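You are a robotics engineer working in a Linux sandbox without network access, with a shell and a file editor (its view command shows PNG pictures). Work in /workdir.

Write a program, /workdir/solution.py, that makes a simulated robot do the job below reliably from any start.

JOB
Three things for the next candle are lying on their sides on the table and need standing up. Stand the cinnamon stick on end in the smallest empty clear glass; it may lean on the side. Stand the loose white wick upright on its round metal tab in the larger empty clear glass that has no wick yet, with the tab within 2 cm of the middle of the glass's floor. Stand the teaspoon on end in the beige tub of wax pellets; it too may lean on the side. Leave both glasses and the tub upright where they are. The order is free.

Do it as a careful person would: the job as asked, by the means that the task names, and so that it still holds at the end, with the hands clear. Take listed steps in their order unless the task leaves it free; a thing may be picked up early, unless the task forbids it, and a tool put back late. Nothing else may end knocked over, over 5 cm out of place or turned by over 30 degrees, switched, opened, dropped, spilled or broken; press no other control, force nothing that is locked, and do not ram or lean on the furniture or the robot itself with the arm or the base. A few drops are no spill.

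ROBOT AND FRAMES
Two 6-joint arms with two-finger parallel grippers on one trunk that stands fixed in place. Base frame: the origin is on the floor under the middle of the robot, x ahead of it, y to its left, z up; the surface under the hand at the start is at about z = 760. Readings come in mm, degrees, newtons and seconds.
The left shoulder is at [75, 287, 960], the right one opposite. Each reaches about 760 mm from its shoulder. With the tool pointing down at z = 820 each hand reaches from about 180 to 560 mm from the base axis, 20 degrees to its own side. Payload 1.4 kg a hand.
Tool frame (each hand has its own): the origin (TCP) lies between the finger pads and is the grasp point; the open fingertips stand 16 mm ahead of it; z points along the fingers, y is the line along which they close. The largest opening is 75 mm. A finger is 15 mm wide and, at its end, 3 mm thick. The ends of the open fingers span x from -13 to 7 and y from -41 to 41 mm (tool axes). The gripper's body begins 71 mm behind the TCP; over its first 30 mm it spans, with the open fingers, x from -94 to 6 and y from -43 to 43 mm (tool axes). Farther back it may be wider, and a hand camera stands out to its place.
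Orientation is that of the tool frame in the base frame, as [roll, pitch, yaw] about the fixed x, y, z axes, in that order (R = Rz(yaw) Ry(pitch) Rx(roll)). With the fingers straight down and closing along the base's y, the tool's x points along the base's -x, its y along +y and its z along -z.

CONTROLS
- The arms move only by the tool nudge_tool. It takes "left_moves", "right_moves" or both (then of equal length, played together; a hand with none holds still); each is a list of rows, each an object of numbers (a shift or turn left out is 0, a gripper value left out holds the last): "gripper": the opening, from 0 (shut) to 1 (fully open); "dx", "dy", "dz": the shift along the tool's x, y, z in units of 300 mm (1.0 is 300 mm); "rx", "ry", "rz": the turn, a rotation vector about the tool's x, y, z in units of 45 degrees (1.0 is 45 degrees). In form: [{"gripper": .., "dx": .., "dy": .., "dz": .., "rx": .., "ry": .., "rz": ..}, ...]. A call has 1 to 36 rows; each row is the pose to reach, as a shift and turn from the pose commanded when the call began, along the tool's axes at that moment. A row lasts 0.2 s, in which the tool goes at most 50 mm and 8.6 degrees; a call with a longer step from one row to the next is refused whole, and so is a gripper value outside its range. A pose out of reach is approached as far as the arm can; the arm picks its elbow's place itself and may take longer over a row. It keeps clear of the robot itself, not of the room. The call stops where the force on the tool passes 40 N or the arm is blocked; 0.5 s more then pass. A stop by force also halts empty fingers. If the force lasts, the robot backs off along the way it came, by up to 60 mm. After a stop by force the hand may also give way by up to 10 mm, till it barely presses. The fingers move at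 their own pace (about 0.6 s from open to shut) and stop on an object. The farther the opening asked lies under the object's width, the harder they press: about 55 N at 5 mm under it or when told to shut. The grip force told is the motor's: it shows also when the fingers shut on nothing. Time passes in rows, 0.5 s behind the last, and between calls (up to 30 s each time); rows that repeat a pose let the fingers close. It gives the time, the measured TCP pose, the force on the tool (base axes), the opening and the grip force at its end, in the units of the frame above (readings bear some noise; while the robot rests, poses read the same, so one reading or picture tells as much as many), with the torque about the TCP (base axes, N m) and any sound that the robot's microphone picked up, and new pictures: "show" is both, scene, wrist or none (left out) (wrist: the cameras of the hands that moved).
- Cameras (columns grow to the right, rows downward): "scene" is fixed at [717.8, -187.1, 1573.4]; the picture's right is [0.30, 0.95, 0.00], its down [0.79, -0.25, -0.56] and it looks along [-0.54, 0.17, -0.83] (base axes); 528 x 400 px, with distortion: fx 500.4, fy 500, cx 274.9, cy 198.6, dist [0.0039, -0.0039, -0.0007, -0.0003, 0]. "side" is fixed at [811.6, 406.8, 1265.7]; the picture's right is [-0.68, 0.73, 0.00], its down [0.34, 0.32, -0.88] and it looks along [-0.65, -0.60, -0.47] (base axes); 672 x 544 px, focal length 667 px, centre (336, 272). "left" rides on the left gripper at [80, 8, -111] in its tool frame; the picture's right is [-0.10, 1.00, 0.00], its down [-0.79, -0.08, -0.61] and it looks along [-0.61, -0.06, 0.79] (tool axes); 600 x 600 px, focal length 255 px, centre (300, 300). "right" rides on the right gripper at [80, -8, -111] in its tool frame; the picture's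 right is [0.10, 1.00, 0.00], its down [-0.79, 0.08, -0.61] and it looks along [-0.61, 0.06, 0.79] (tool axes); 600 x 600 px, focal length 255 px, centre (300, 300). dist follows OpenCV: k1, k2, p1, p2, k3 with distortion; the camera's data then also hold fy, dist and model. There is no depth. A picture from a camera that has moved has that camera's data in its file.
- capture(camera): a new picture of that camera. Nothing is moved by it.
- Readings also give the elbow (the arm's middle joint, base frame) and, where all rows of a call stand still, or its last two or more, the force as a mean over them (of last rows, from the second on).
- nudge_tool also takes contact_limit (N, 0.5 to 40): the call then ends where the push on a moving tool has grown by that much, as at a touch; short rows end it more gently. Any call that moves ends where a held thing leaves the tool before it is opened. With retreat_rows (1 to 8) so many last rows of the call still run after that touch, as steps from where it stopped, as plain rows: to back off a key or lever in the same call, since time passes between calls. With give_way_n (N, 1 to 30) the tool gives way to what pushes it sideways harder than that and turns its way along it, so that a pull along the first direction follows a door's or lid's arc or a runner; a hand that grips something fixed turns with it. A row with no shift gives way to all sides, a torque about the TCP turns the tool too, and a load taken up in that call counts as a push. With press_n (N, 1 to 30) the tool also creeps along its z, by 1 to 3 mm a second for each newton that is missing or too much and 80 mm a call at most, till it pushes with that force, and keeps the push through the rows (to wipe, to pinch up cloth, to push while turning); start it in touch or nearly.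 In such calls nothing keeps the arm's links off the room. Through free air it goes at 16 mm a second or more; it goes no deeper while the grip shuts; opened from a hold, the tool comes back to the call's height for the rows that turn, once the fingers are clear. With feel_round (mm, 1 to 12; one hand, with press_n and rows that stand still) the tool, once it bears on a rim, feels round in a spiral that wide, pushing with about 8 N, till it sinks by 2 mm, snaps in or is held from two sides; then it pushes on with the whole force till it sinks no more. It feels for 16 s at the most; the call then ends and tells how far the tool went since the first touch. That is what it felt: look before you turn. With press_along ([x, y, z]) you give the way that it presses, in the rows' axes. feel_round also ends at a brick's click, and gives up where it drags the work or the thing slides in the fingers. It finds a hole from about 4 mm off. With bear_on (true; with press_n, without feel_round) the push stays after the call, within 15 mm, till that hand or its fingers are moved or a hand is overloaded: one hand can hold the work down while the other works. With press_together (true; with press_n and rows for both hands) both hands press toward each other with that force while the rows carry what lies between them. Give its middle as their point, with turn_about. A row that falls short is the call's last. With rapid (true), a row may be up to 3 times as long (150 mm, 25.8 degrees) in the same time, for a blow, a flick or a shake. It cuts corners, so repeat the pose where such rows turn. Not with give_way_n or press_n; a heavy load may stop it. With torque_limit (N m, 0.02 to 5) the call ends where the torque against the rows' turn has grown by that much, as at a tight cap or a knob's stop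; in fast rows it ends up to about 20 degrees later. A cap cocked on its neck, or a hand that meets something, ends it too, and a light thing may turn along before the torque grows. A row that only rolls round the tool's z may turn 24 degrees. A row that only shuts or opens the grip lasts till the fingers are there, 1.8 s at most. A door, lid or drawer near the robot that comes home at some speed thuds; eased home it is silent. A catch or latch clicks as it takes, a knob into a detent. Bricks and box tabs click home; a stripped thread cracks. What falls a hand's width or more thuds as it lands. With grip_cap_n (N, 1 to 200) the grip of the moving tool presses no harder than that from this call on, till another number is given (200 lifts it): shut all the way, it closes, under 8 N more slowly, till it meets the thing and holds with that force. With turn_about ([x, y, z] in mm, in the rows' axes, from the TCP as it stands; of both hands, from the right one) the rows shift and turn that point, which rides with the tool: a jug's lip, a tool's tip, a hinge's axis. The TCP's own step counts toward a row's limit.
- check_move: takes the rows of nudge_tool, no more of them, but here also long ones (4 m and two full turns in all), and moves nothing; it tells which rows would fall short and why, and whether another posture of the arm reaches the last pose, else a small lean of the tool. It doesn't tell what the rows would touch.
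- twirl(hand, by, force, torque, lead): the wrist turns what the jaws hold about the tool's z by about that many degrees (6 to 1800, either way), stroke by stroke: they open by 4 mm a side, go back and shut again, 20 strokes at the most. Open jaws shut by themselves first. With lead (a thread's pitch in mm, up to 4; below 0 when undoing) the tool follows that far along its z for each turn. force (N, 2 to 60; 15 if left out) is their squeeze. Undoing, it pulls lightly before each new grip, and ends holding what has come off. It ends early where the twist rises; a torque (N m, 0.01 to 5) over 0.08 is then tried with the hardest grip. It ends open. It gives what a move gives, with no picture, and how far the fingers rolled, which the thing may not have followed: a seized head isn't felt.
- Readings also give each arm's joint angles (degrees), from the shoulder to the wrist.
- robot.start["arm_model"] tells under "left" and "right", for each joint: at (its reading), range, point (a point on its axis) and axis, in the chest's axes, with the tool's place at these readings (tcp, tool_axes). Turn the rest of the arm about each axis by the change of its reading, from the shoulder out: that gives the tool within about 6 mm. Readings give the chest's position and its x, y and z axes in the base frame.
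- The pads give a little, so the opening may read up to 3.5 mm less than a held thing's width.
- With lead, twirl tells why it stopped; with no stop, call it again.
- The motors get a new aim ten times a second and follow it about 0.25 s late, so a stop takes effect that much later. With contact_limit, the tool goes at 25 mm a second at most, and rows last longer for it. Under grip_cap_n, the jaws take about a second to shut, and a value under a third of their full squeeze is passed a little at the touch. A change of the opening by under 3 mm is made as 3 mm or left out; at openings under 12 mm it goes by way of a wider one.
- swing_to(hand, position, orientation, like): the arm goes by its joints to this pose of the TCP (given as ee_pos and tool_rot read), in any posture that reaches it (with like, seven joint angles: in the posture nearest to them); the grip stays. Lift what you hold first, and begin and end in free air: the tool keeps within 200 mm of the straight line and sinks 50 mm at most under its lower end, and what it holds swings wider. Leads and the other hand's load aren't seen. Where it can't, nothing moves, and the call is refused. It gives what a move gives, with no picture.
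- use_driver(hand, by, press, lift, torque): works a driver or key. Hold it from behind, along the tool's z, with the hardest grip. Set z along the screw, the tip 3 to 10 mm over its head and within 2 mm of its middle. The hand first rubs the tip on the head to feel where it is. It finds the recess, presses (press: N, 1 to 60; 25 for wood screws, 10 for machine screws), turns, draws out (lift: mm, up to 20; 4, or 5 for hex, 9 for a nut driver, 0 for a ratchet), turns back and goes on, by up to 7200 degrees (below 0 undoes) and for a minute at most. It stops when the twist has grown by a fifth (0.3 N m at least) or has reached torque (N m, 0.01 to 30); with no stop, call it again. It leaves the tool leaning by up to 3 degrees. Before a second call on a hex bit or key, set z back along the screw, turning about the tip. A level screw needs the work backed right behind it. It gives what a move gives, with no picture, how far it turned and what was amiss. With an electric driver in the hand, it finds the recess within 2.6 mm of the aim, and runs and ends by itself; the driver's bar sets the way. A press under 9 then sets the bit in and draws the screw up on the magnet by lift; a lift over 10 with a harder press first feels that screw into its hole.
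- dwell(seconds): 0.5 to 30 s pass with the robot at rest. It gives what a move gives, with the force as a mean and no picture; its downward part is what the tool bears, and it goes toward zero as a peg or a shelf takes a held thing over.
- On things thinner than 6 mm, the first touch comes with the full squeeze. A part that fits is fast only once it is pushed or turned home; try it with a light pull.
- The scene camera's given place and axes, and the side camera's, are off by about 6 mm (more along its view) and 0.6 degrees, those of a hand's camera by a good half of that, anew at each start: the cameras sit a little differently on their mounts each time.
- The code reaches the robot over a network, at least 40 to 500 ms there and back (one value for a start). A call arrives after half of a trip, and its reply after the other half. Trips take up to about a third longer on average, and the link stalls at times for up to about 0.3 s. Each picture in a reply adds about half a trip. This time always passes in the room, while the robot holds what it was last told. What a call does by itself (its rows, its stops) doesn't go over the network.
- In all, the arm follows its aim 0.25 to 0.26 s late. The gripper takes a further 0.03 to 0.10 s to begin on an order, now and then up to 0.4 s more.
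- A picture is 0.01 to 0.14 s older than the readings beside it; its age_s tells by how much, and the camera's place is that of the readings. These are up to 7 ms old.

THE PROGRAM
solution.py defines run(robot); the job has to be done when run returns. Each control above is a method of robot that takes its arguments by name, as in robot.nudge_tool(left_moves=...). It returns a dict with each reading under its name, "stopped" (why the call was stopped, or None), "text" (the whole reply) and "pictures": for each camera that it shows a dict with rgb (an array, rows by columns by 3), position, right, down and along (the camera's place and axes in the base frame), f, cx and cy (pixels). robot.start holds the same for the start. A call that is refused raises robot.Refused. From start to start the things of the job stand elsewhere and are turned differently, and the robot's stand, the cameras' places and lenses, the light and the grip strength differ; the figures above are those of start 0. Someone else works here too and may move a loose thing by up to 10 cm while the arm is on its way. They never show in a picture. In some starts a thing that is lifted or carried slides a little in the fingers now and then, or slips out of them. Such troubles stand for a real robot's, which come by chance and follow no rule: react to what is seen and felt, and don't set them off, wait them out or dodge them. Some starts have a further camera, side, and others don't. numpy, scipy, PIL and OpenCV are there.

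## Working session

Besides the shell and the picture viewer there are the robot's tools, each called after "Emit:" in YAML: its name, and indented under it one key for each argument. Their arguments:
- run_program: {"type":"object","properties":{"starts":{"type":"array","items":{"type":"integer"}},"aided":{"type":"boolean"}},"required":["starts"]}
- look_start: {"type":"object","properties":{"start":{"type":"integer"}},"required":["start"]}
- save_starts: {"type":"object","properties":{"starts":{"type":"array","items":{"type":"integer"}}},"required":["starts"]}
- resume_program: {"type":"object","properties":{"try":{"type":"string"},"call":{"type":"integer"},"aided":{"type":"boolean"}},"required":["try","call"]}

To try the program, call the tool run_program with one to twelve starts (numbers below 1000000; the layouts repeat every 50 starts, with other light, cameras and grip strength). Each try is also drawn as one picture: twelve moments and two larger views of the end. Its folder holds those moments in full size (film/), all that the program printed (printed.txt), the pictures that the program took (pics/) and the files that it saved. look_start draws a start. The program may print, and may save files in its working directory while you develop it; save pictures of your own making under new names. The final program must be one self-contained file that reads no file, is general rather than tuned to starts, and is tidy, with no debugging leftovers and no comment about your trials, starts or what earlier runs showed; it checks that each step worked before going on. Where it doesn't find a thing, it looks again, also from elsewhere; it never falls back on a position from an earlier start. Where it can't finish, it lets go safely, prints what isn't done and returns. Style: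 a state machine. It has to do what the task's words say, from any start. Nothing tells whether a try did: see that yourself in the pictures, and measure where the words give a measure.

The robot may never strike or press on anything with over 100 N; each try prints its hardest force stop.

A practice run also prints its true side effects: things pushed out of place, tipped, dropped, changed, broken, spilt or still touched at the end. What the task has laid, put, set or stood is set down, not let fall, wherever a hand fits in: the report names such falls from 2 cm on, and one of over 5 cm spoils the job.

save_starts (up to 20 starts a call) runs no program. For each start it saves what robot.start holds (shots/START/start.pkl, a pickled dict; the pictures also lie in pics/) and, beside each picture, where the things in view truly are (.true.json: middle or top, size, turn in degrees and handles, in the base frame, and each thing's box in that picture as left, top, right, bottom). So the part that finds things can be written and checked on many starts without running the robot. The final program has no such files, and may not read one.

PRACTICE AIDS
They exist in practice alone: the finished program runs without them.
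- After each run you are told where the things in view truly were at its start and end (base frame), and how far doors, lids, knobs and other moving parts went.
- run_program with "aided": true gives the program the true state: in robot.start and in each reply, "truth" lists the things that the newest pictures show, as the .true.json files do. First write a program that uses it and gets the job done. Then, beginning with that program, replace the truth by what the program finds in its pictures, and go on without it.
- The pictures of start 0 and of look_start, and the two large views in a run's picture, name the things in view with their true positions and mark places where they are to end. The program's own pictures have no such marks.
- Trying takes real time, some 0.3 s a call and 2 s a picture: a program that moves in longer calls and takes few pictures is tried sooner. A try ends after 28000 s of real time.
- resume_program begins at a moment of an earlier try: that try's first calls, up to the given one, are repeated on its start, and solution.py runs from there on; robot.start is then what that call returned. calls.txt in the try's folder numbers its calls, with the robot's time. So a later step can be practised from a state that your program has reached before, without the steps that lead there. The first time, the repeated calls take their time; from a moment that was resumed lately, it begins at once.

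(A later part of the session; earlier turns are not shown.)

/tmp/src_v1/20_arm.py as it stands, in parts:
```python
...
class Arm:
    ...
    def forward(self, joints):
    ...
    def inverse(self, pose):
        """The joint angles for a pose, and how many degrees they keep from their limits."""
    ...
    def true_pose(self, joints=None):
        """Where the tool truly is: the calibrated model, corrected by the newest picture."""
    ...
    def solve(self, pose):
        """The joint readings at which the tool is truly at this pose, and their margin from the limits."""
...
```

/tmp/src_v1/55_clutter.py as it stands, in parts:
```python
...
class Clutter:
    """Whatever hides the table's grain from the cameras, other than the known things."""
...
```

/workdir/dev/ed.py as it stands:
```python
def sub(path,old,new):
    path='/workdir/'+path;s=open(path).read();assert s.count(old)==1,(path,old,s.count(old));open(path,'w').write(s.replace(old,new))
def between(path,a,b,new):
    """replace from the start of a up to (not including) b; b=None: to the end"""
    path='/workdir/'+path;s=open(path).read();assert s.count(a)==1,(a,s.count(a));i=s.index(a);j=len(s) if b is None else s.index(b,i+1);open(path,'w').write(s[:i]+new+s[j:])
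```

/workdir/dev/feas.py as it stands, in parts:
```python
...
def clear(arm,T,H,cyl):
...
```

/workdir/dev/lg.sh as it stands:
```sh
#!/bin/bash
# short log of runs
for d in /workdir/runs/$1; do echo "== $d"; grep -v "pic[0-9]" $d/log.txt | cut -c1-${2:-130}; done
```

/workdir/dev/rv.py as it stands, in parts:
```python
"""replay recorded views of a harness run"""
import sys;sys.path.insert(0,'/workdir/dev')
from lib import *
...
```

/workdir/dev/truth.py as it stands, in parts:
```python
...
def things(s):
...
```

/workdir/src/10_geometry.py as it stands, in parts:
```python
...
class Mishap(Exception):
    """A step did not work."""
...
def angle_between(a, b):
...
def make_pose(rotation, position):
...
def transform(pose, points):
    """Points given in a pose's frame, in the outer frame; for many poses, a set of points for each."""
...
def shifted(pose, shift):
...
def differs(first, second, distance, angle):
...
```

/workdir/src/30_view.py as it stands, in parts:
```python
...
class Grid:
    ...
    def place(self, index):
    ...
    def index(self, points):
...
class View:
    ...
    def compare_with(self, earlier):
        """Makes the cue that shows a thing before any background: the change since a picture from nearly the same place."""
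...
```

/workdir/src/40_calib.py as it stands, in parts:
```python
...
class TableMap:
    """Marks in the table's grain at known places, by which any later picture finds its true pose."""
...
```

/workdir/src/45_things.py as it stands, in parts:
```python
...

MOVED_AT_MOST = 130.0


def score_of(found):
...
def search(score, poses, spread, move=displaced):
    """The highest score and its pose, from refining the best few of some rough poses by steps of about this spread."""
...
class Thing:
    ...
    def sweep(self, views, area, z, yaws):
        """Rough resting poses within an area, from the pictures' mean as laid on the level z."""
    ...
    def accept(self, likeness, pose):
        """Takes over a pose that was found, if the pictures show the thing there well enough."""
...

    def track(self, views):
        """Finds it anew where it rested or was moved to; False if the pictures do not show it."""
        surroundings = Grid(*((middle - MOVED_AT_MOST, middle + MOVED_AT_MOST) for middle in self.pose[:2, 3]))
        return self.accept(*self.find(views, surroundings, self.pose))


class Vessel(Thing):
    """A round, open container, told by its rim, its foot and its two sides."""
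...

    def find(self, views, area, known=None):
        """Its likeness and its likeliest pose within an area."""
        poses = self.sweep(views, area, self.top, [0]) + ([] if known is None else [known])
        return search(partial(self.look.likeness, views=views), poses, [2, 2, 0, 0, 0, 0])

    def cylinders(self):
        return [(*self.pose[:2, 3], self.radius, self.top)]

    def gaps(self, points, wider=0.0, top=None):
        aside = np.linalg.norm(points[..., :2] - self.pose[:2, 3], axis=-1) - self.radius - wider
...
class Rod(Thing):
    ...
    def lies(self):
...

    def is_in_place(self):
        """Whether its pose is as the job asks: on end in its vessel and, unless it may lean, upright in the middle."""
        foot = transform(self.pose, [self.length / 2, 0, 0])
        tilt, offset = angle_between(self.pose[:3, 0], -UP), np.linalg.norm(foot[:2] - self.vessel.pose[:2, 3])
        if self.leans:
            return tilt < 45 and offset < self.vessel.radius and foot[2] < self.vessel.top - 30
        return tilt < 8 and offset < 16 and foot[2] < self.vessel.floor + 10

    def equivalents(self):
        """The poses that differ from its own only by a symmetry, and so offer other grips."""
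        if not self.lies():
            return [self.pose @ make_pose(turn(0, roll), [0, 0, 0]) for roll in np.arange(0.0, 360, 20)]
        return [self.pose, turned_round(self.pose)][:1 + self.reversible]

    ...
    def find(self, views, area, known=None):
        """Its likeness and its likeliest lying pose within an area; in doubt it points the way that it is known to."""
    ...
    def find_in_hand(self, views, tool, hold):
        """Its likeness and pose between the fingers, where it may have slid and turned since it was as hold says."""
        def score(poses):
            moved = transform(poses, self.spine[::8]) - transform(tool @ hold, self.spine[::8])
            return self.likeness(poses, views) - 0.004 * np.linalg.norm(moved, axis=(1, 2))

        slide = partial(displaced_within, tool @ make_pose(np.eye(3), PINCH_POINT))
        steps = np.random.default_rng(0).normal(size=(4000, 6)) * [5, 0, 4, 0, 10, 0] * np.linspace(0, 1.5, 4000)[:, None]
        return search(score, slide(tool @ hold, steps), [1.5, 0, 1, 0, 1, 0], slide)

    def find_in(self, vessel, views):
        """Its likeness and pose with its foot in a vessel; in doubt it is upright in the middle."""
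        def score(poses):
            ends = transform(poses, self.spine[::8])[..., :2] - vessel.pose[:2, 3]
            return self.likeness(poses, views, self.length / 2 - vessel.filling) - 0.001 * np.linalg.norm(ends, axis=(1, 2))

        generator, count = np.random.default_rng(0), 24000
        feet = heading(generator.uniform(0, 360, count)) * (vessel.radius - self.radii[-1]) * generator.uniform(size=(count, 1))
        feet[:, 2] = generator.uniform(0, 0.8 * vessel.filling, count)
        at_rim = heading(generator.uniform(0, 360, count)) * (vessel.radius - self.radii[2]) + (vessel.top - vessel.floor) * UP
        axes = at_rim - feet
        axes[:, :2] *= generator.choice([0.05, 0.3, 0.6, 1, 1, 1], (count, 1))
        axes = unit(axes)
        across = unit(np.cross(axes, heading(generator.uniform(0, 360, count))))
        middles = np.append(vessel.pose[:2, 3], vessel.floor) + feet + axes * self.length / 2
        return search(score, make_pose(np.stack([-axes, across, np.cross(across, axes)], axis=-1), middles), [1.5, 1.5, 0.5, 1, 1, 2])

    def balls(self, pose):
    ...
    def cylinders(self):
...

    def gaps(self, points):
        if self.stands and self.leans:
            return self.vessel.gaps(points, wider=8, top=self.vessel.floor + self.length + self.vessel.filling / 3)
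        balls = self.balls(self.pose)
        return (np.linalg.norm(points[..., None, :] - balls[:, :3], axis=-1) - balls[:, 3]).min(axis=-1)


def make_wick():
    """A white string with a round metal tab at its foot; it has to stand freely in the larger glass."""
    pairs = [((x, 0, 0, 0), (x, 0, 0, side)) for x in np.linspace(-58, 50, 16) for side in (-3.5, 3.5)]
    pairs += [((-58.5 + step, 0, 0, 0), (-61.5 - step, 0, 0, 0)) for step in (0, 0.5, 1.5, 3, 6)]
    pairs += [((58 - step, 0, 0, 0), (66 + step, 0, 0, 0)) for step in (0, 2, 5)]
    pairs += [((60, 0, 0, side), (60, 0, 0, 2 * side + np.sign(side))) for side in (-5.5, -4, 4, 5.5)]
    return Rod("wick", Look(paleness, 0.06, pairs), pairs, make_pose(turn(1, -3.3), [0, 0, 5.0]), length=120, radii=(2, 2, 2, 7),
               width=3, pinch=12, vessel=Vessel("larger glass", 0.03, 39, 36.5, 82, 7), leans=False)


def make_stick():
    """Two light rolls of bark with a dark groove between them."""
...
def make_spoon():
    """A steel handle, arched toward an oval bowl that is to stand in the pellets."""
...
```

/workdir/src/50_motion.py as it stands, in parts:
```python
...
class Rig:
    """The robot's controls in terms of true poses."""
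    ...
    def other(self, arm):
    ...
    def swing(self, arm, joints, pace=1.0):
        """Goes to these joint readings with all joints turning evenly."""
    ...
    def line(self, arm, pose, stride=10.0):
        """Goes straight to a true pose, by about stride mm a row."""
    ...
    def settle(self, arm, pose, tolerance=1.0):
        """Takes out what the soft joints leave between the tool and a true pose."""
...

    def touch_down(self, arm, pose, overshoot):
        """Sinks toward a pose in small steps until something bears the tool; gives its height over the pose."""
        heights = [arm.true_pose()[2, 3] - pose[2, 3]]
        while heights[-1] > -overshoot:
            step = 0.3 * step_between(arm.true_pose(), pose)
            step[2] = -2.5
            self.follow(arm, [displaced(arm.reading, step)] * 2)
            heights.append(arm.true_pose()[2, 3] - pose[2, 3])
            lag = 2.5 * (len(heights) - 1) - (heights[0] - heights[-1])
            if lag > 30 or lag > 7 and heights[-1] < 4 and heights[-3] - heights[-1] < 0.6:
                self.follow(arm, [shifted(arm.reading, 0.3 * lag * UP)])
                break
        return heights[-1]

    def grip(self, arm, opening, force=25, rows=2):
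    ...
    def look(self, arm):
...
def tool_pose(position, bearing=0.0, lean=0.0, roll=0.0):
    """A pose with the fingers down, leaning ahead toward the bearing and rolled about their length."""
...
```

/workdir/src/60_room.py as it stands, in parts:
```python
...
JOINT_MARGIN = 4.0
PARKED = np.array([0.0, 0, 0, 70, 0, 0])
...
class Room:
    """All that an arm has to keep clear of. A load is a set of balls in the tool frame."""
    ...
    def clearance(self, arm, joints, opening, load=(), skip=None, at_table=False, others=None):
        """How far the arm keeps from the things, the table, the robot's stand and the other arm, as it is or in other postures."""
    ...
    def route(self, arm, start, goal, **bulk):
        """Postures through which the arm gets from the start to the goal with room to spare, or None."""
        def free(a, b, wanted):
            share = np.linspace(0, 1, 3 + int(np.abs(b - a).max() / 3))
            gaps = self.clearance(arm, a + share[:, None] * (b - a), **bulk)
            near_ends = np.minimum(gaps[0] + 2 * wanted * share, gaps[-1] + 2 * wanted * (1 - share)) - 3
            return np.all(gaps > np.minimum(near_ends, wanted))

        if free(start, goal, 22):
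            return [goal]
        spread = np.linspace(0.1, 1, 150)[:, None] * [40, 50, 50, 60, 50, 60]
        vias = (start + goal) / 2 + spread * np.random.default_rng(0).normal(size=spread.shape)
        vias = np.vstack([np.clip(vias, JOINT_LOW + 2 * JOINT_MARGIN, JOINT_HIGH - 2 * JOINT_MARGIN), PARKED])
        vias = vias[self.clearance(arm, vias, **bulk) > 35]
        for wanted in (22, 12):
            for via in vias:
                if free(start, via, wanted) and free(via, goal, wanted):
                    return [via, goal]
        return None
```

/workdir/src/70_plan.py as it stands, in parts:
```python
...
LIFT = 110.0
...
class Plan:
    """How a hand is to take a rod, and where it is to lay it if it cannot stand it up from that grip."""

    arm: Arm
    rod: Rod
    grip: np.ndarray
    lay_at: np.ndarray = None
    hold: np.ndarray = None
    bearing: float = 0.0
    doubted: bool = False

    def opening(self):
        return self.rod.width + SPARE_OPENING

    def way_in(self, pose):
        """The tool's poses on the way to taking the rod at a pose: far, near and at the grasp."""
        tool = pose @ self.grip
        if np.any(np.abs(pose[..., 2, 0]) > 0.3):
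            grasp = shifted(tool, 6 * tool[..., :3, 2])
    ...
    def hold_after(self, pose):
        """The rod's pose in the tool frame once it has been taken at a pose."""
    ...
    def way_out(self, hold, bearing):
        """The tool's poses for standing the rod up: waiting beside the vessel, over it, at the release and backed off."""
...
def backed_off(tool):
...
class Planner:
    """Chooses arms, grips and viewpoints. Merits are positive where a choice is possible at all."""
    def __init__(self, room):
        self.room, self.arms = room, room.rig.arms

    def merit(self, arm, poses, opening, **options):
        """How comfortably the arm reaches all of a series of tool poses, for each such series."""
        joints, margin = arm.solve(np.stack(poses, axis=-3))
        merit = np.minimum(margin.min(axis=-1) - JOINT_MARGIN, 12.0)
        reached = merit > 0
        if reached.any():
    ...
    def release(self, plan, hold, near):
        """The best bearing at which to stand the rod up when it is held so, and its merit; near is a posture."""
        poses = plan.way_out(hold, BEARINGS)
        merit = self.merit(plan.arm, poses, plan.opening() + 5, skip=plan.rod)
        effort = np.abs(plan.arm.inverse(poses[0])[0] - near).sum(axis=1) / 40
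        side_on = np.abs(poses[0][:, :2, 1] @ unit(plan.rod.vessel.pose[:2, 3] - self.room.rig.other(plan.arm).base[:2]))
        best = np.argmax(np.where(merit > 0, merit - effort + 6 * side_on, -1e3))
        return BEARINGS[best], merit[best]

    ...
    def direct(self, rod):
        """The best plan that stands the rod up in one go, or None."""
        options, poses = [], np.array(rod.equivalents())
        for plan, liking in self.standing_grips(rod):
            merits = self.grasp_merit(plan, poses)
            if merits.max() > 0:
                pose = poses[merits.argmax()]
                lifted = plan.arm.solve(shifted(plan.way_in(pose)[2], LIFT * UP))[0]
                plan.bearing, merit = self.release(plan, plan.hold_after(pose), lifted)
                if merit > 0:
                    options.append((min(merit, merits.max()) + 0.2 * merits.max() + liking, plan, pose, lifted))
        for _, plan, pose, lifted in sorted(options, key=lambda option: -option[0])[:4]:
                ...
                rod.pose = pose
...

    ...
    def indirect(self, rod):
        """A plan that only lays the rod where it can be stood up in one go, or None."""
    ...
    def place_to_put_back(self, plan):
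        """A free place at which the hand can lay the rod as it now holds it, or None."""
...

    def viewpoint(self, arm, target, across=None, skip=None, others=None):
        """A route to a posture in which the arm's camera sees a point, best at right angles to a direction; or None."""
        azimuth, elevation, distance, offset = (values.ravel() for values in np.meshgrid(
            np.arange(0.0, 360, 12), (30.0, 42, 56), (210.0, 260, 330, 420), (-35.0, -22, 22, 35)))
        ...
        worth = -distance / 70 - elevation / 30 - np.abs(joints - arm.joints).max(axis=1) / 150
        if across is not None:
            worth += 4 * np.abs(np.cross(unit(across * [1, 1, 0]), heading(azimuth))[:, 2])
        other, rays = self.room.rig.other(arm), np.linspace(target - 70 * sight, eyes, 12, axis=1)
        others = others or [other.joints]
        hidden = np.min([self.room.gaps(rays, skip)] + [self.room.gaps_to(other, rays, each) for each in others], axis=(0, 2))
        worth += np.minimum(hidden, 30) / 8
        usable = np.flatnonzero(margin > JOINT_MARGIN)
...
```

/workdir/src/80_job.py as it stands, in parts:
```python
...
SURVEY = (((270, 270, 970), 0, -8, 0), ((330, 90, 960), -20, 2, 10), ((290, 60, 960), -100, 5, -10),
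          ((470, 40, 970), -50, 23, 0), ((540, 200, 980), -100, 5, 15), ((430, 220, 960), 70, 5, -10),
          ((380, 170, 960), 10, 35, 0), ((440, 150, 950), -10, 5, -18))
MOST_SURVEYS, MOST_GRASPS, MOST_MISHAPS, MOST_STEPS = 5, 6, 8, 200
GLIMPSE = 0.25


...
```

View /workdir/start0/pics/000_side.png

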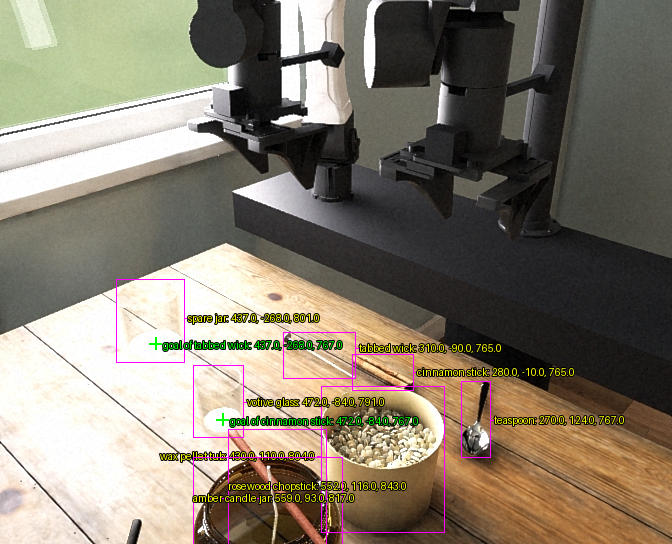

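```bash
cd /workdir && cat dev/t20.py dev/t21.py; dev/lg.sh '011_start15' 140; nproc
```

```text
"""in-hand and in-vessel fits on the watcher's pictures"""
from rv import *
g=np.random.default_rng(1);only=sys.argv[1]
for name in sys.argv[2:]:
    R=Run(name);h0=None
    for k,r in R.recs.items():
        if r['state']=='grasp': r['h0']=h0=r['hold']
        r['h0']=h0
    for k,b in pairs(R):
        r=R.recs[k]
        if only!='all' and only not in r['rod']: continue
        v=R.view(k);v.compare_with(R.view(b));rod=MAKE[r['rod']]();rod.vessel.pose=r['known'][rod.vessel.name];c=R.truth(k,r['rod']);t=r['truth'].get(NAMES[r['rod']])
        if c is None: continue
        if r['state']=='release':
            t0=time.time();l,P=rod.find_in(rod.vessel,[v]);rod.pose=P
            e=R.view(b);e.compare_with(R.view(b+2));l0=rod.find_in(rod.vessel,[e])[0];del e.cues[CHANGE]
            print(name[-2:],k,r['rod'][:5],'IN',f'{l:.2f} (empty {l0:.2f})',(P[:3,3]-c).round(0),f"tilt {angle_between(P[:3,0],-UP):.0f} true {t['tilt']}",rod.is_in_place(),f'{time.time()-t0:.1f}s');continue
        T=r['tool'];out=[]
        for st in ([0]*6,[6,0,3,0,8,0],[-6,0,-2,0,-10,0]):
            h=displaced_within(make_pose(np.eye(3),PINCH_POINT),r['h0'],np.array(st,float));l,P=rod.find_in_hand([v],T,h)
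            e=T[:3,:3].T@(P[:3,3]-c);ax=r['h0'][:3,0];out.append(f"{l:.2f} al{e@ax:5.1f} ac{e@np.cross(ax,[0,1,0]):5.1f} rot{step_between(r['h0'],np.linalg.inv(T)@P)[4]:5.1f}")
        print(name[-2:],k,r['rod'][:5],r['state'],' | '.join(out))
"""vessel likeness at the right place and the best elsewhere, per kind of view"""
from rv import *
for name in sys.argv[1:]:
    R=Run(name)
    for k,r in R.recs.items():
        if r['state'] not in('carry','align','lower') or (r['state']!='carry' and r['arm']==r['carrier']): continue
        V=MAKE[r['rod']]().vessel;V.pose=r['known'][V.name];out=[]
        for ks in ([k],[k-1],[k,k-1]) if r['state']!='carry' else ([k],):
            vs=[R.view(j) for j in ks];sc=partial(V.look.likeness,views=vs)
            l,P=search(sc,[V.pose],[2,2,0,0,0,0]);area=Grid(*((m-130,m+130) for m in V.pose[:2,3]))
            c=[search(sc,[p],[2,2,0,0,0,0]) for p in V.sweep(vs,area,V.top,[0])];c=[(a,np.linalg.norm(p[:2,3]-V.pose[:2,3])) for a,p in c]
            far=max([x for x in c if x[1]>12],default=(0,0))
            out.append(f"{l:.2f} d{np.linalg.norm(P[:2,3]-V.pose[:2,3]):.1f} sweep{'Y' if min(x[1] for x in c)<5 else 'N'} false {far[0]:.2f}@{far[1]:3.0f}")
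        print(name[-2:],k,V.name[:3],r['state'],' | '.join(out))
== /workdir/runs/011_start15
0s c0 survey 
   tub 0.44 [534.4 204.2 760.0] err[0.7 -1.4]
   small gl 0.51 [524.6 26.5 760.0] err[0.8 -1.1]
   larger g 0.45 [513.5 -189.3 760.0] err[0.8 -2.0]
   teaspoon 0.82 [320.5 311.8 767.0] err[0.2 1.2 0.0] tilt 90.0 yaw 71 | true 0 70.0 [760.0, 774.0]
   cinnamon 0.84 [383.6 86.6 765.0] err[0.5 0.2 0.0] tilt 90.0 yaw 90 | true 0 -90.0 [760.0, 769.0]
   wick 0.82 [412.8 4.5 765.0] err[0.1 -1.7 0.0] tilt 93.3 yaw -90 | true 93 -90.0 [755.0, 774.0]
82s c38 choose 
82s c38 approach teaspoon left lean 20 bearing 330.0
   teaspoon 0.88 [320.5 310.4 767.0] err[0.3 -0.3 0.0] tilt 90.0 yaw 70 | true 0 70.0 [760.0, 774.0]
   teaspoon 0.91 [320.9 310.6 767.0] err[0.7 -0.1 0.0] tilt 90.0 yaw 70 | true 0 70.0 [760.0, 774.0]
123s c44 grasp 
   touch -0.2 steps 7 miss [0.9 -0.9 -0.1 -0.2 -0.3 0.0]
   in hand [44.5 1.3 28.2] hold [44.8 -0.0 27.8] w 8.0 t 146.7 z 869.0 tilt 0
   hand 0.85 step [2.7 1.2 -3.5] err[0.5 1.8 0.6] tilt 86.3 yaw 69 | true 0 70.0 [868.0, 883.0]
148s c61 carry 
160s c65 align 
   tub 0.34 [533.9 203.6 760.0] err[0.2 -2.0]
   hand 0.55 step [-0.8 2.6 -2.0] err[3.0 -0.2 1.1] tilt 2.6 yaw -26 | true 91 -38.0 [877.0, 1017.0]
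172s c75 lower 
   !!SLID [45.7 -2.6 28.7] hold [44.0 -0.0 30.4] w 8.0 t 174.1 z 921.0 tilt 88
   tub 0.36 [533.8 203.7 760.0] err[0.2 -1.9]
   hand 0.57 step [0.5 1.2 -1.8] err[3.0 -0.3 0.3] tilt 1.5 yaw -33 | true 88 157.0 [835.0, 975.0]
   !!SLID [47.0 -0.5 24.5] hold [44.5 0.0 31.6] w 8.1 t 188.3 z 855.0 tilt 83
   touch -2.6 steps 16 miss [1.3 -1.2 -2.6 -0.2 -0.5 -0.0]
210s c102 release 
   inside 0.68 n2 err[22.1 -21.1 -7.8] tilt 17.5 yaw -80 | true 80 152.0 [769.0, 909.0]
222s c108 choose 
222s c108 approach cinnamon stick left lean 20 bearing 310.0
   cinnamon 0.80 [383.2 86.0 765.0] err[0.1 -0.4 0.0] tilt 90.0 yaw -90 | true 0 -90.0 [760.0, 769.0]
   cinnamon 0.85 [382.9 86.1 765.0] err[-0.2 -0.3 0.0] tilt 90.0 yaw -90 | true 0 -90.0 [760.0, 769.0]
238s c115 grasp 
   touch 0.6 steps 7 miss [-1.2 -1.0 0.8 -0.7 0.3 -0.2]
   !!MOVED cinnamon stick [380.0, 90.0, 765.0] -> [383.0, 89.0, 765.0] -90.0 -89.0 between 249.9 252.7
   in hand [25.2 0.2 24.9] hold [27.2 0.0 23.5] w 18.1 t 255.8 z 858.0 tilt 3
   hand 0.50 step [-1.1 0.3 19.4] err[0.0 -0.9 1.5] tilt 108.8 yaw -90 | true 2 -89.0 [861.0, 873.0]
257s c127 carry 
268s c130 align 
   small gl 0.40 [524.7 25.6 760.0] err[0.9 -2.1]
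   hand 0.66 step [2.6 1.6 -0.5] err[0.0 0.1 -4.6] tilt 1.2 yaw -28 | true 92 -52.0 [854.0, 938.0]
283s c142 lower 
   small gl 0.27 [524.5 25.8 760.0] err[0.7 -1.9]
   hand 0.54 step [1.0 2.3 0.3] err[0.1 -0.0 -5.2] tilt 0.8 yaw 158 | true 90 -113.0 [782.0, 867.0]
   touch -3.2 steps 8 miss [0.4 0.3 -3.2 -0.0 -0.1 0.0]
313s c165 release 
   inside 0.38 n2 err[8.9 15.0 0.8] tilt 1.2 yaw -154 | true 90 -49.0 [767.0, 851.0]
325s c171 choose 
325s c171 approach wick left lean 20 bearing 300.0
   wick 0.88 [413.0 5.3 765.0] err[0.3 -0.9 0.0] tilt 93.3 yaw -90 | true 93 -90.0 [755.0, 774.0]
   wick 0.87 [412.8 4.9 765.0] err[0.1 -1.3 0.0] tilt 93.3 yaw -90 | true 93 -90.0 [755.0, 774.0]
342s c178 grasp 
   touch 0.4 steps 7 miss [-1.2 -0.5 0.6 -0.8 0.3 -0.1]
   !!MOVED tabbed wick [410.0, 10.0, 765.0] -> [415.0, 9.0, 765.0] -90.0 -96.0 between 354.8 357.8
   in hand [38.3 -0.9 32.9] hold [41.2 0.0 31.5] w 1.3 t 360.9 z 854.0 tilt 91
   hand 0.65 step [13.3 -0.4 12.5] err[-0.0 -12.7 7.6] tilt 105.0 yaw -89 | true 91 -143.0 [859.0, 876.0]
362s c191 carry 
373s c194 align 
   larger g 0.32 [512.4 -189.8 760.0] err[-0.3 -2.5]
   hand 0.71 step [-1.8 1.1 -2.1] err[-0.6 -0.6 0.1] tilt 1.7 yaw -72 | true 1 -59.0 [865.0, 985.0]
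389s c207 lower 
   larger g 0.29 [514.4 -189.5 760.0] err[1.7 -2.2]
   hand 0.86 step [-1.1 0.0 1.1] err[0.4 -1.0 2.2] tilt 0.9 yaw 94 | true 1 -59.0 [782.0, 902.0]
   touch 1.1 steps 6 miss [0.4 -1.2 1.2 -0.8 -0.5 -0.2]
411s c223 release 
   inside 0.49 n2 err[4.6 0.5 -0.6] tilt 0.9 yaw -128 | true 0 -59.0 [767.0, 887.0]
423s c229 choose 
423s c229 review 
423s c229 finish 
cpu 57.416032313
2
```

```bash
cd /workdir && cat > /tmp/e.py <<'EOF'
import sys;sys.path.insert(0,'/workdir/dev')
from ed import *
T='src/45_things.py'
between(T,'''    def find(self, views, area, known=None):
        """Its likeness and its likeliest pose within an area."""''','    def cylinders(self):\n        return [(*self','''    def find(self, views, area, known=None):
        """Its likeness and its likeliest pose within an area; in doubt it stands where it is known to."""
        def score(poses):
            moved = known is not None and np.linalg.norm(poses[:, :2, 3] - known[:2, 3], axis=1) > 10
            return self.look.likeness(poses, views) - 0.1 * moved

        return search(score, self.sweep(views, area, self.top, [0]) + ([] if known is None else [known]), [2, 2, 0, 0, 0, 0])

''')
between(T,'    def is_in_place(self):','    def equivalents','''    def foot(self):
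        return transform(self.pose, [self.length / 2, 0, 0])

    def is_inside(self):
        return self.vessel.pose is not None and self.vessel.gaps(self.foot()) == 0

    def is_in_place(self):
        """Whether its pose is as the job asks: on end in its vessel and, unless it may lean, upright in the middle."""
        if not self.is_inside():
            return False
        foot, tilt = self.foot(), angle_between(self.pose[:3, 0], -UP)
        if self.leans:
            return tilt < 45 and foot[2] < self.vessel.top - 30
        return tilt < 8 and np.linalg.norm(foot[:2] - self.vessel.pose[:2, 3]) < 16 and foot[2] < self.vessel.floor + 10

''')
between(T,'        slide = partial(displaced_within','    def find_in(self','''        along = 0 if self.leans else 5
        slide = partial(displaced_within, tool @ make_pose(hold[:3, :3], PINCH_POINT))
        steps = np.random.default_rng(0).normal(size=(4000, 6)) * [along, 0, 4, 0, 10, 0] * np.linspace(0, 1.5, 4000)[:, None]
        return search(score, slide(tool @ hold, steps), [along / 3, 0, 1, 0, 1, 0], slide)

''')
sub(T,'''            return self.likeness(poses, views, self.length / 2 - vessel.filling) - 0.001 * np.linalg.norm(ends, axis=(1, 2))

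        generator''','''            return likeness(poses) - 0.003 / len(views) * np.linalg.norm(ends, axis=(1, 2))

        likeness = partial(self.likeness, views=views, up_to=self.length / 2 - vessel.filling)
        generator''')
sub(T,'''        return search(score, make_pose(np.stack([-axes, across, np.cross(across, axes)], axis=-1), middles), [1.5, 1.5, 0.5, 1, 1, 2])
''','''        poses = make_pose(np.stack([-axes, across, np.cross(across, axes)], axis=-1), middles)
        pose = search(score, poses, [1.5, 1.5, 0.5, 1, 1, 2])[1]
        return likeness(pose[None])[0], pose

    def find_near(self, views):
        """Its likeness and pose within a few millimetres of where it is known to be."""
        return search(partial(self.likeness, views=views), [self.pose], [1] * 6)
''')
between(T,'''    def gaps(self, points):
        if self.stands and self.leans:''','\n\ndef make_wick','''    def gaps(self, points):
        """The distance from each point to it; in its vessel, to anywhere that it may lean."""
        balls = self.balls(self.pose)
        gaps = (np.linalg.norm(points[..., None, :] - balls[:, :3], axis=-1) - balls[:, 3]).min(axis=-1)
        if self.is_inside():
            return np.minimum(gaps, self.vessel.gaps(points, wider=8, top=self.vessel.floor + self.length + self.vessel.filling / 3))
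        return gaps
''')
M='src/50_motion.py'
between(M,'    def touch_down','        heights = [','''    def touch_down(self, arm, pose, overshoot, early):
        """Sinks in small steps till something bears the tool, as is expected near a pose; gives the height over that pose."""
''')
sub(M,'heights[-1] < 4 and','heights[-1] < early and')
R='src/60_room.py'
sub(R,'''        for wanted in (22, 12):
            for via in vias:''','''        detours = np.linalg.norm(vias - start, axis=1) + np.linalg.norm(vias - goal, axis=1) + arm.forward(vias)[:, 2, 3] / 3
        for wanted in (22, 12):
            for via in vias[np.argsort(detours)]:''')
sub(R,'''        spread = np.linspace(0.1, 1, 150)''','''        spread = np.linspace(0.1, 1, 300)''')
P='src/70_plan.py'
sub(P,'''    doubted: bool = False
''','''    aims: int = 0
    doubted: bool = False
''')
sub(P,'''        self.room, self.arms = room, room.rig.arms
''','''        self.room, self.arms = room, room.rig.arms
        self.dice, self.variety = np.random.default_rng(0), 0.0

    def whim(self, count=None):
        """Chance that is mixed into the choices after a mishap, so that what failed is not simply repeated."""
        return self.variety * self.dice.normal(size=count)
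''')
sub(P,"merit - effort + 6 * side_on, -1e3","merit - effort + 6 * side_on + self.whim(len(merit)), -1e3")
sub(P,"+ 0.2 * merits.max() + liking, plan","+ 0.2 * merits.max() + liking + self.whim(), plan")
sub(P,"worth += np.minimum(hidden, 30) / 8","worth += np.minimum(hidden, 30) / 8 + self.whim(len(worth)) / 2")
EOF
python3 /tmp/e.py
python3 - <<'EOF'
s=open('/workdir/src/80_job.py').read()
head=s[:s.index('MOST_SURVEYS, MOST_GRASPS')]
body='''MOST_SURVEYS, MOST_TRIES, MOST_AIMS, MOST_MISHAPS = 8, 12, 5, 10
GLIMPSE = 0.25


class Job:
    """The state machine. Each state does one step, checks it and returns the next state."""

    def __init__(self, robot):
        self.rig = Rig(robot)
        self.rods = [make_stick(), make_wick(), make_spoon()]
        self.vessels = [rod.vessel for rod in self.rods]
        self.room = Room(self.rig, self.rods + self.vessels)
        self.planner = Planner(self.room)
        self.plan = self.before = None
        self.surveys = self.mishaps = 0

    def run(self):
        state = self.survey
        while state is not None and (self.mishaps < MOST_MISHAPS + 3 or self.holding()):
            try:
                state = state()
            except (Mishap, self.rig.robot.Refused) as mishap:
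                print(f"Trouble: {mishap}")
                self.mishaps += 1
                self.planner.variety = min(self.mishaps - 1, 2)
                if isinstance(mishap, Slip) and self.holding():
                    self.plan.hold = self.plan.rod.pose = None
                state = self.let_go if self.holding() and self.plan.doubted else self.recover
        for rod in self.rods:
            print(f"{'Done' if rod.stands else 'NOT DONE'}: standing the {rod.name} in the {rod.vessel.name}.")

    # Steps that several states share.

    def holding(self):
        return self.plan is not None and self.plan.hold is not None

    def travel(self, arm, joints):
        bulk = {"opening": arm.width}
        if self.holding() and arm is self.plan.arm:
            bulk.update(load=self.plan.rod.balls(self.plan.hold), skip=self.plan.rod)
        if np.abs(joints - arm.joints).max() > 3:
            route = self.room.route(arm, arm.joints, joints, **bulk)
            if route is None:
                raise Mishap(f"the {arm.name} arm has no clear way")
            for posture in route:
                self.rig.swing(arm, posture)

    def height_over_table(self, arm):
        """How high the fingertips, or the lowest part of what they hold, are over the table."""
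        points = [PINCH_POINT]
        if self.holding() and arm is self.plan.arm:
            points.extend(transform(self.plan.hold, self.plan.rod.spine))
        return transform(arm.true_pose(), points)[:, 2].min() - TABLE_Z

    def view_into(self, arm, vessel, across, others=None):
        """Takes the arm's camera to where it sees into a vessel and gives the picture, or None if there is no such place."""
        route = self.planner.viewpoint(arm, vessel, across, others)
        for posture in route or ():
            self.rig.swing(arm, posture)
        return self.rig.look(arm) if route else None

    def watch(self):
        """A picture from the hand that watches the vessel, with what has changed since it took its place."""
        view = self.rig.look(self.before.arm)
        view.compare_with(self.before)
        return view

    def aim_holds(self):
        """Sees where the vessel stands and how the rod now sits in the fingers; False if either has changed much."""
        plan, rod = self.plan, self.plan.rod
        aim = plan.way_out(plan.hold, plan.bearing)[2]
        views, tool = [self.watch()], plan.arm.true_pose()
        if not rod.vessel.track(views):
            raise Mishap(f"the {rod.vessel.name} is not where it was")
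        likeness, rod.pose = rod.find_in_hand(views, tool, plan.hold)
        if likeness < GLIMPSE:
            raise Mishap(f"the {rod.name} is not seen in the hand")
        plan.hold = np.linalg.inv(tool) @ rod.pose
        return not differs(aim, plan.way_out(plan.hold, plan.bearing)[2], 12, 7)

    def find_again(self, rod, views):
        """Finds a rod in the pictures of a survey: on the table or, once it has been handled, in one of the vessels."""
        if rod.stands or not rod.accept(*rod.find(views, WORK_AREA)) and rod.tries:
            vessels = [rod.vessel] if rod.stands else [vessel for vessel in self.vessels if vessel.seen]
            likeness, pose = max((rod.find_in(vessel, views) for vessel in vessels), key=score_of, default=(0, None))
            if likeness > GLIMPSE:
                rod.pose, rod.seen = pose, True
                rod.stands = rod.is_in_place()

    # The states.

    def survey(self):
        """Looks over the whole table, each time from other places, and finds the things."""
        if self.surveys >= MOST_SURVEYS or self.mishaps >= MOST_MISHAPS:
            return self.finish
        views, rise, swerve = [], 25 * min(self.surveys, 1), 20 * ((self.surveys + 1) % 3 - 1)
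        self.surveys += 1
        for arm in self.rig.arms:
            self.rig.grip(arm, 0, force=10)
            self.travel(arm, PARKED)
        for arm in self.rig.arms:
            for (x, y, z), bearing, lean, roll in SURVEY:
                pose = tool_pose((x, arm.side * y, z + rise), arm.side * (bearing + swerve), lean + rise / 4, arm.side * roll)
                joints, margin = arm.inverse(pose)
                if margin > JOINT_MARGIN and self.room.clearance(arm, joints, arm.width) > 25:
                    self.travel(arm, joints)
                    views.append(self.rig.look(arm))
            self.travel(arm, PARKED)
        self.rig.map = self.rig.map or TableMap(views, self.rig.arms)
        for vessel in self.vessels:
            vessel.accept(*vessel.find(views, WORK_AREA))
        for rod in self.rods:
            self.find_again(rod, views)
        self.room.clutter = Clutter(views, [part for thing in self.room.things if thing.seen for part in thing.cylinders()])
        return self.choose if self.surveys > 2 or all(vessel.seen for vessel in self.vessels) else self.survey

    def choose(self):
        """Plans for the next rod that is not in place."""
        waiting = [rod for rod in self.rods if not rod.stands and rod.tries < MOST_TRIES]
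        for rod in sorted(waiting, key=lambda each: each.tries // 4):
            if rod.seen and rod.vessel.seen:
                plan = self.planner.direct(rod) or self.planner.indirect(rod)
                if plan:
                    self.plan = plan
                    return self.approach
        return self.survey if waiting else self.finish

    def approach(self):
        """Brings the hand over the rod, looking on the way whether the rod is still where it was."""
        plan, rod, arm = self.plan, self.plan.rod, self.plan.arm
        planned = rod.pose
        rod.tries += 1
        self.travel(self.rig.other(arm), PARKED)
        self.rig.grip(arm, plan.opening())
        self.travel(arm, arm.solve(plan.way_in(rod.pose)[0])[0])
        for stage in (0, 1):
            self.rig.line(arm, plan.way_in(rod.pose)[stage])
            if not rod.track([self.rig.look(arm)]):
                raise Mishap(f"the {rod.name} is not where it was")
            if differs(planned, rod.pose, 8, 8):
                self.rig.line(arm, plan.way_in(planned)[0])
                return self.choose
        return self.grasp

    def grasp(self):
        """Pinches the rod, lifts it and makes sure that it came along."""
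        plan, rod, arm = self.plan, self.plan.rod, self.plan.arm
        grasp = plan.way_in(rod.pose)[2]
        ready = shifted(grasp, 8 * rod.lies() * UP)
        self.rig.line(arm, ready)
        self.rig.settle(arm, ready)
        if rod.lies() and self.rig.touch_down(arm, grasp, overshoot=4, early=4) > 5:
            raise Mishap("the fingers did not get down to the table")
        self.rig.grip(arm, 0, rows=5)
        plan.hold = plan.hold_after(rod.pose)
        lifted = shifted(grasp, (LIFT if plan.lay_at is None else 45) * UP)
        self.rig.line(arm, lifted)
        self.rig.settle(arm, lifted, tolerance=6)
        tool = arm.true_pose()
        rod.pose = tool @ plan.hold
        if arm.width < rod.width / 3 and rod.find_in_hand([self.rig.look(arm)], tool, plan.hold)[0] < rod.convincing:
            raise Mishap(f"the {rod.name} did not come along")
        return self.carry if plan.lay_at is None else self.lay

    def lay(self):
        """Lays the held rod down at its planned place and looks that it is there."""
        plan, rod, arm = self.plan, self.plan.rod, self.plan.arm
        far, near, down = plan.way_in(plan.lay_at)
        self.travel(self.rig.other(arm), PARKED)
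        self.travel(arm, arm.solve(near)[0])
        self.rig.line(arm, shifted(down, 10 * UP))
        self.rig.settle(arm, shifted(down, 10 * UP), tolerance=2)
        self.rig.touch_down(arm, down, overshoot=0, early=8)
        plan.hold, rod.pose = None, plan.lay_at
        self.rig.grip(arm, plan.opening(), rows=4)
        self.rig.line(arm, far)
        return self.choose if rod.track([self.rig.look(arm)]) and not plan.doubted else self.survey

    def carry(self):
        """Turns the rod upright on the way to its vessel, and brings the other hand's camera to watch from the side."""
        plan, rod, arm = self.plan, self.plan.rod, self.plan.arm
        plan.aims += 1
        plan.bearing, merit = self.planner.release(plan, plan.hold, arm.joints)
        if merit <= 0 or plan.aims > MOST_AIMS:
            return self.put_back
        poses = plan.way_out(plan.hold, plan.bearing)
        postures = list(arm.solve(np.array(poses))[0])
        self.travel(self.rig.other(arm), PARKED)
        self.travel(arm, postures[0])
        rod.pose = arm.true_pose() @ plan.hold
        self.before = self.view_into(self.rig.other(arm), rod.vessel, poses[0][:3, 2], postures)
        if self.before is None:
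            raise Mishap(f"the {rod.vessel.name} cannot be watched")
        return self.align

    def align(self):
        """Brings the rod's foot right over the vessel's middle."""
        plan, arm = self.plan, self.plan.arm
        hover = plan.way_out(plan.hold, plan.bearing)[1]
        self.rig.line(arm, hover)
        self.rig.settle(arm, hover, tolerance=2)
        if not self.aim_holds():
            return self.carry
        self.rig.settle(arm, plan.way_out(plan.hold, plan.bearing)[1])
        return self.lower

    def lower(self):
        """Lowers the rod into the vessel, looks once more, and sets its foot on the floor."""
        plan, rod, arm, vessel = self.plan, self.plan.rod, self.plan.arm, self.plan.rod.vessel
        _, hover, release, _ = plan.way_out(plan.hold, plan.bearing)
        for height in (vessel.top - vessel.floor - 5, vessel.filling + 14):
            self.rig.line(arm, shifted(release, height * UP), stride=6)
            self.rig.settle(arm, shifted(release, height * UP), tolerance=2)
        if not self.aim_holds():
            self.rig.line(arm, hover)
            return self.carry
        release = plan.way_out(plan.hold, plan.bearing)[2]
        self.rig.settle(arm, shifted(release, height * UP))
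        self.rig.line(arm, shifted(release, 6 * UP), stride=4)
        if self.rig.touch_down(arm, release, overshoot=2, early=16) > 12 + vessel.filling / 2:
            raise Mishap(f"the {rod.name} did not get down in the {vessel.name}")
        return self.release

    def release(self):
        """Lets go, waits for the rod to come to rest and draws the hand away."""
        plan, rod, arm = self.plan, self.plan.rod, self.plan.arm
        waiting = plan.way_out(plan.hold, plan.bearing)[0]
        rod.pose, plan.hold = arm.true_pose() @ plan.hold, None
        self.rig.grip(arm, plan.opening() + 5, rows=8)
        self.rig.line(arm, backed_off(arm.true_pose()), stride=6)
        self.rig.line(arm, waiting)
        return self.inspect

    def inspect(self):
        """Looks whether the rod stands as it should: from two sides if it must be upright, and from more while in doubt."""
        rod, views = self.plan.rod, [self.watch()]
        for arm in [None] * rod.leans + 2 * [self.plan.arm, self.before.arm]:
            view = arm and self.view_into(arm, rod.vessel, rod.vessel.pose[:3, 3] - views[-1].pose[:3, 3])
            views += [view] if view else []
            likeness, rod.pose = rod.find_in(rod.vessel, views)
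            rod.stands = likeness > GLIMPSE and rod.is_in_place()
            if rod.stands and (rod.leans or len(views) > 1):
                break
        if likeness < GLIMPSE:
            raise Mishap(f"the {rod.name} is not seen in the {rod.vessel.name}")
        return self.choose

    def put_back(self):
        """Finds a place to lay a rod that cannot be stood up as it is held."""
        self.plan.lay_at = self.planner.place_to_put_back(self.plan)
        if self.plan.lay_at is None:
            raise Mishap(f"there is no place to lay the {self.plan.rod.name}")
        return self.lay

    def let_go(self):
        """As the last resort, sets the held rod down on whatever is below it."""
        plan, arm = self.plan, self.plan.arm
        tool = arm.true_pose()
        try:
            self.rig.touch_down(arm, shifted(tool, -self.height_over_table(arm) * UP), overshoot=0, early=np.inf)
        finally:
            plan.hold = plan.rod.pose = None
            self.rig.grip(arm, plan.opening(), rows=8)
        self.rig.line(arm, tool)
        return self.survey

    def recover(self):
        """After a mishap: lifts the hands clear, lays down what may still be held, and looks anew."""
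        if self.holding():
            self.plan.doubted = True
        for arm in self.rig.arms:
            rise = LIFT - self.height_over_table(arm)
            if rise > 5:
                self.rig.line(arm, shifted(arm.true_pose(), rise * UP))
        if not self.holding():
            return self.survey
        self.plan.rod.pose = self.plan.arm.true_pose() @ self.plan.hold
        return self.put_back

    def finish(self):
        """Takes both hands clear."""
        for arm in self.rig.arms:
            self.travel(arm, PARKED)
        return None


def run(robot):
    Job(robot).run()
'''
open('/workdir/src/80_job.py','w').write(head+body)
import sys;sys.path.insert(0,'/workdir/dev')
from ed import *
T='src/45_things.py'
sub(T,'''
    def find_near(self, views):
        """Its likeness and pose within a few millimetres of where it is known to be."""
        return search(partial(self.likeness, views=views), [self.pose], [1] * 6)
''','''
    def track(self, views):
        if self.lies():
            return super().track(views)
        likeness, self.pose = search(partial(self.likeness, views=views), [self.pose], [1] * 6)
        return likeness > GLIMPSE
''')
sub(T,"MOVED_AT_MOST = 130.0\n","MOVED_AT_MOST = 130.0\nGLIMPSE = 0.25\n")
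sub('src/80_job.py',"GLIMPSE = 0.25\n","")
P='src/70_plan.py'
between(P,'    def viewpoint','        azimuth, elevation','''    def viewpoint(self, arm, vessel, across, others=None):
        """A route to a posture in which the arm's camera sees into a vessel, best at right angles to a direction; or None."""
        target = np.append(vessel.pose[:2, 3], vessel.top + 10)
''')
sub(P,'''        if across is not None:
            worth += 4''','''        worth += 4''')
sub(P,"self.room.gaps(rays, skip)]","self.room.gaps(rays, vessel)]")
EOF
sed -n '/def viewpoint/,$p' src/70_plan.py
```

```text
    def viewpoint(self, arm, vessel, across, others=None):
        """A route to a posture in which the arm's camera sees into a vessel, best at right angles to a direction; or None."""
        target = np.append(vessel.pose[:2, 3], vessel.top + 10)
        azimuth, elevation, distance, offset = (values.ravel() for values in np.meshgrid(
            np.arange(0.0, 360, 12), (30.0, 42, 56), (210.0, 260, 330, 420), (-35.0, -22, 22, 35)))
        sight = (turn(2, azimuth) @ turn(1, elevation))[:, :, 0]
        eyes = target - distance[:, None] * sight
        poses = tool_pose(eyes, azimuth + offset, 72 - elevation)
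        joints, margin = arm.solve(shifted(poses, -poses[:, :3, :3] @ arm.mount[:3, 3]))
        worth = -distance / 70 - elevation / 30 - np.abs(joints - arm.joints).max(axis=1) / 150
        worth += 4 * np.abs(np.cross(unit(across * [1, 1, 0]), heading(azimuth))[:, 2])
        other, rays = self.room.rig.other(arm), np.linspace(target - 70 * sight, eyes, 12, axis=1)
        others = others or [other.joints]
        hidden = np.min([self.room.gaps(rays, vessel)] + [self.room.gaps_to(other, rays, each) for each in others], axis=(0, 2))
        worth += np.minimum(hidden, 30) / 8 + self.whim(len(worth)) / 2
        usable = np.flatnonzero(margin > JOINT_MARGIN)
        usable = usable[self.room.clearance(arm, joints[usable], arm.width, others=others) > 40]
        for index in usable[np.argsort(-worth[usable])][:6]:
            route = self.room.route(arm, arm.joints, joints[index], opening=arm.width)
            if route:
                return route
        return None
```

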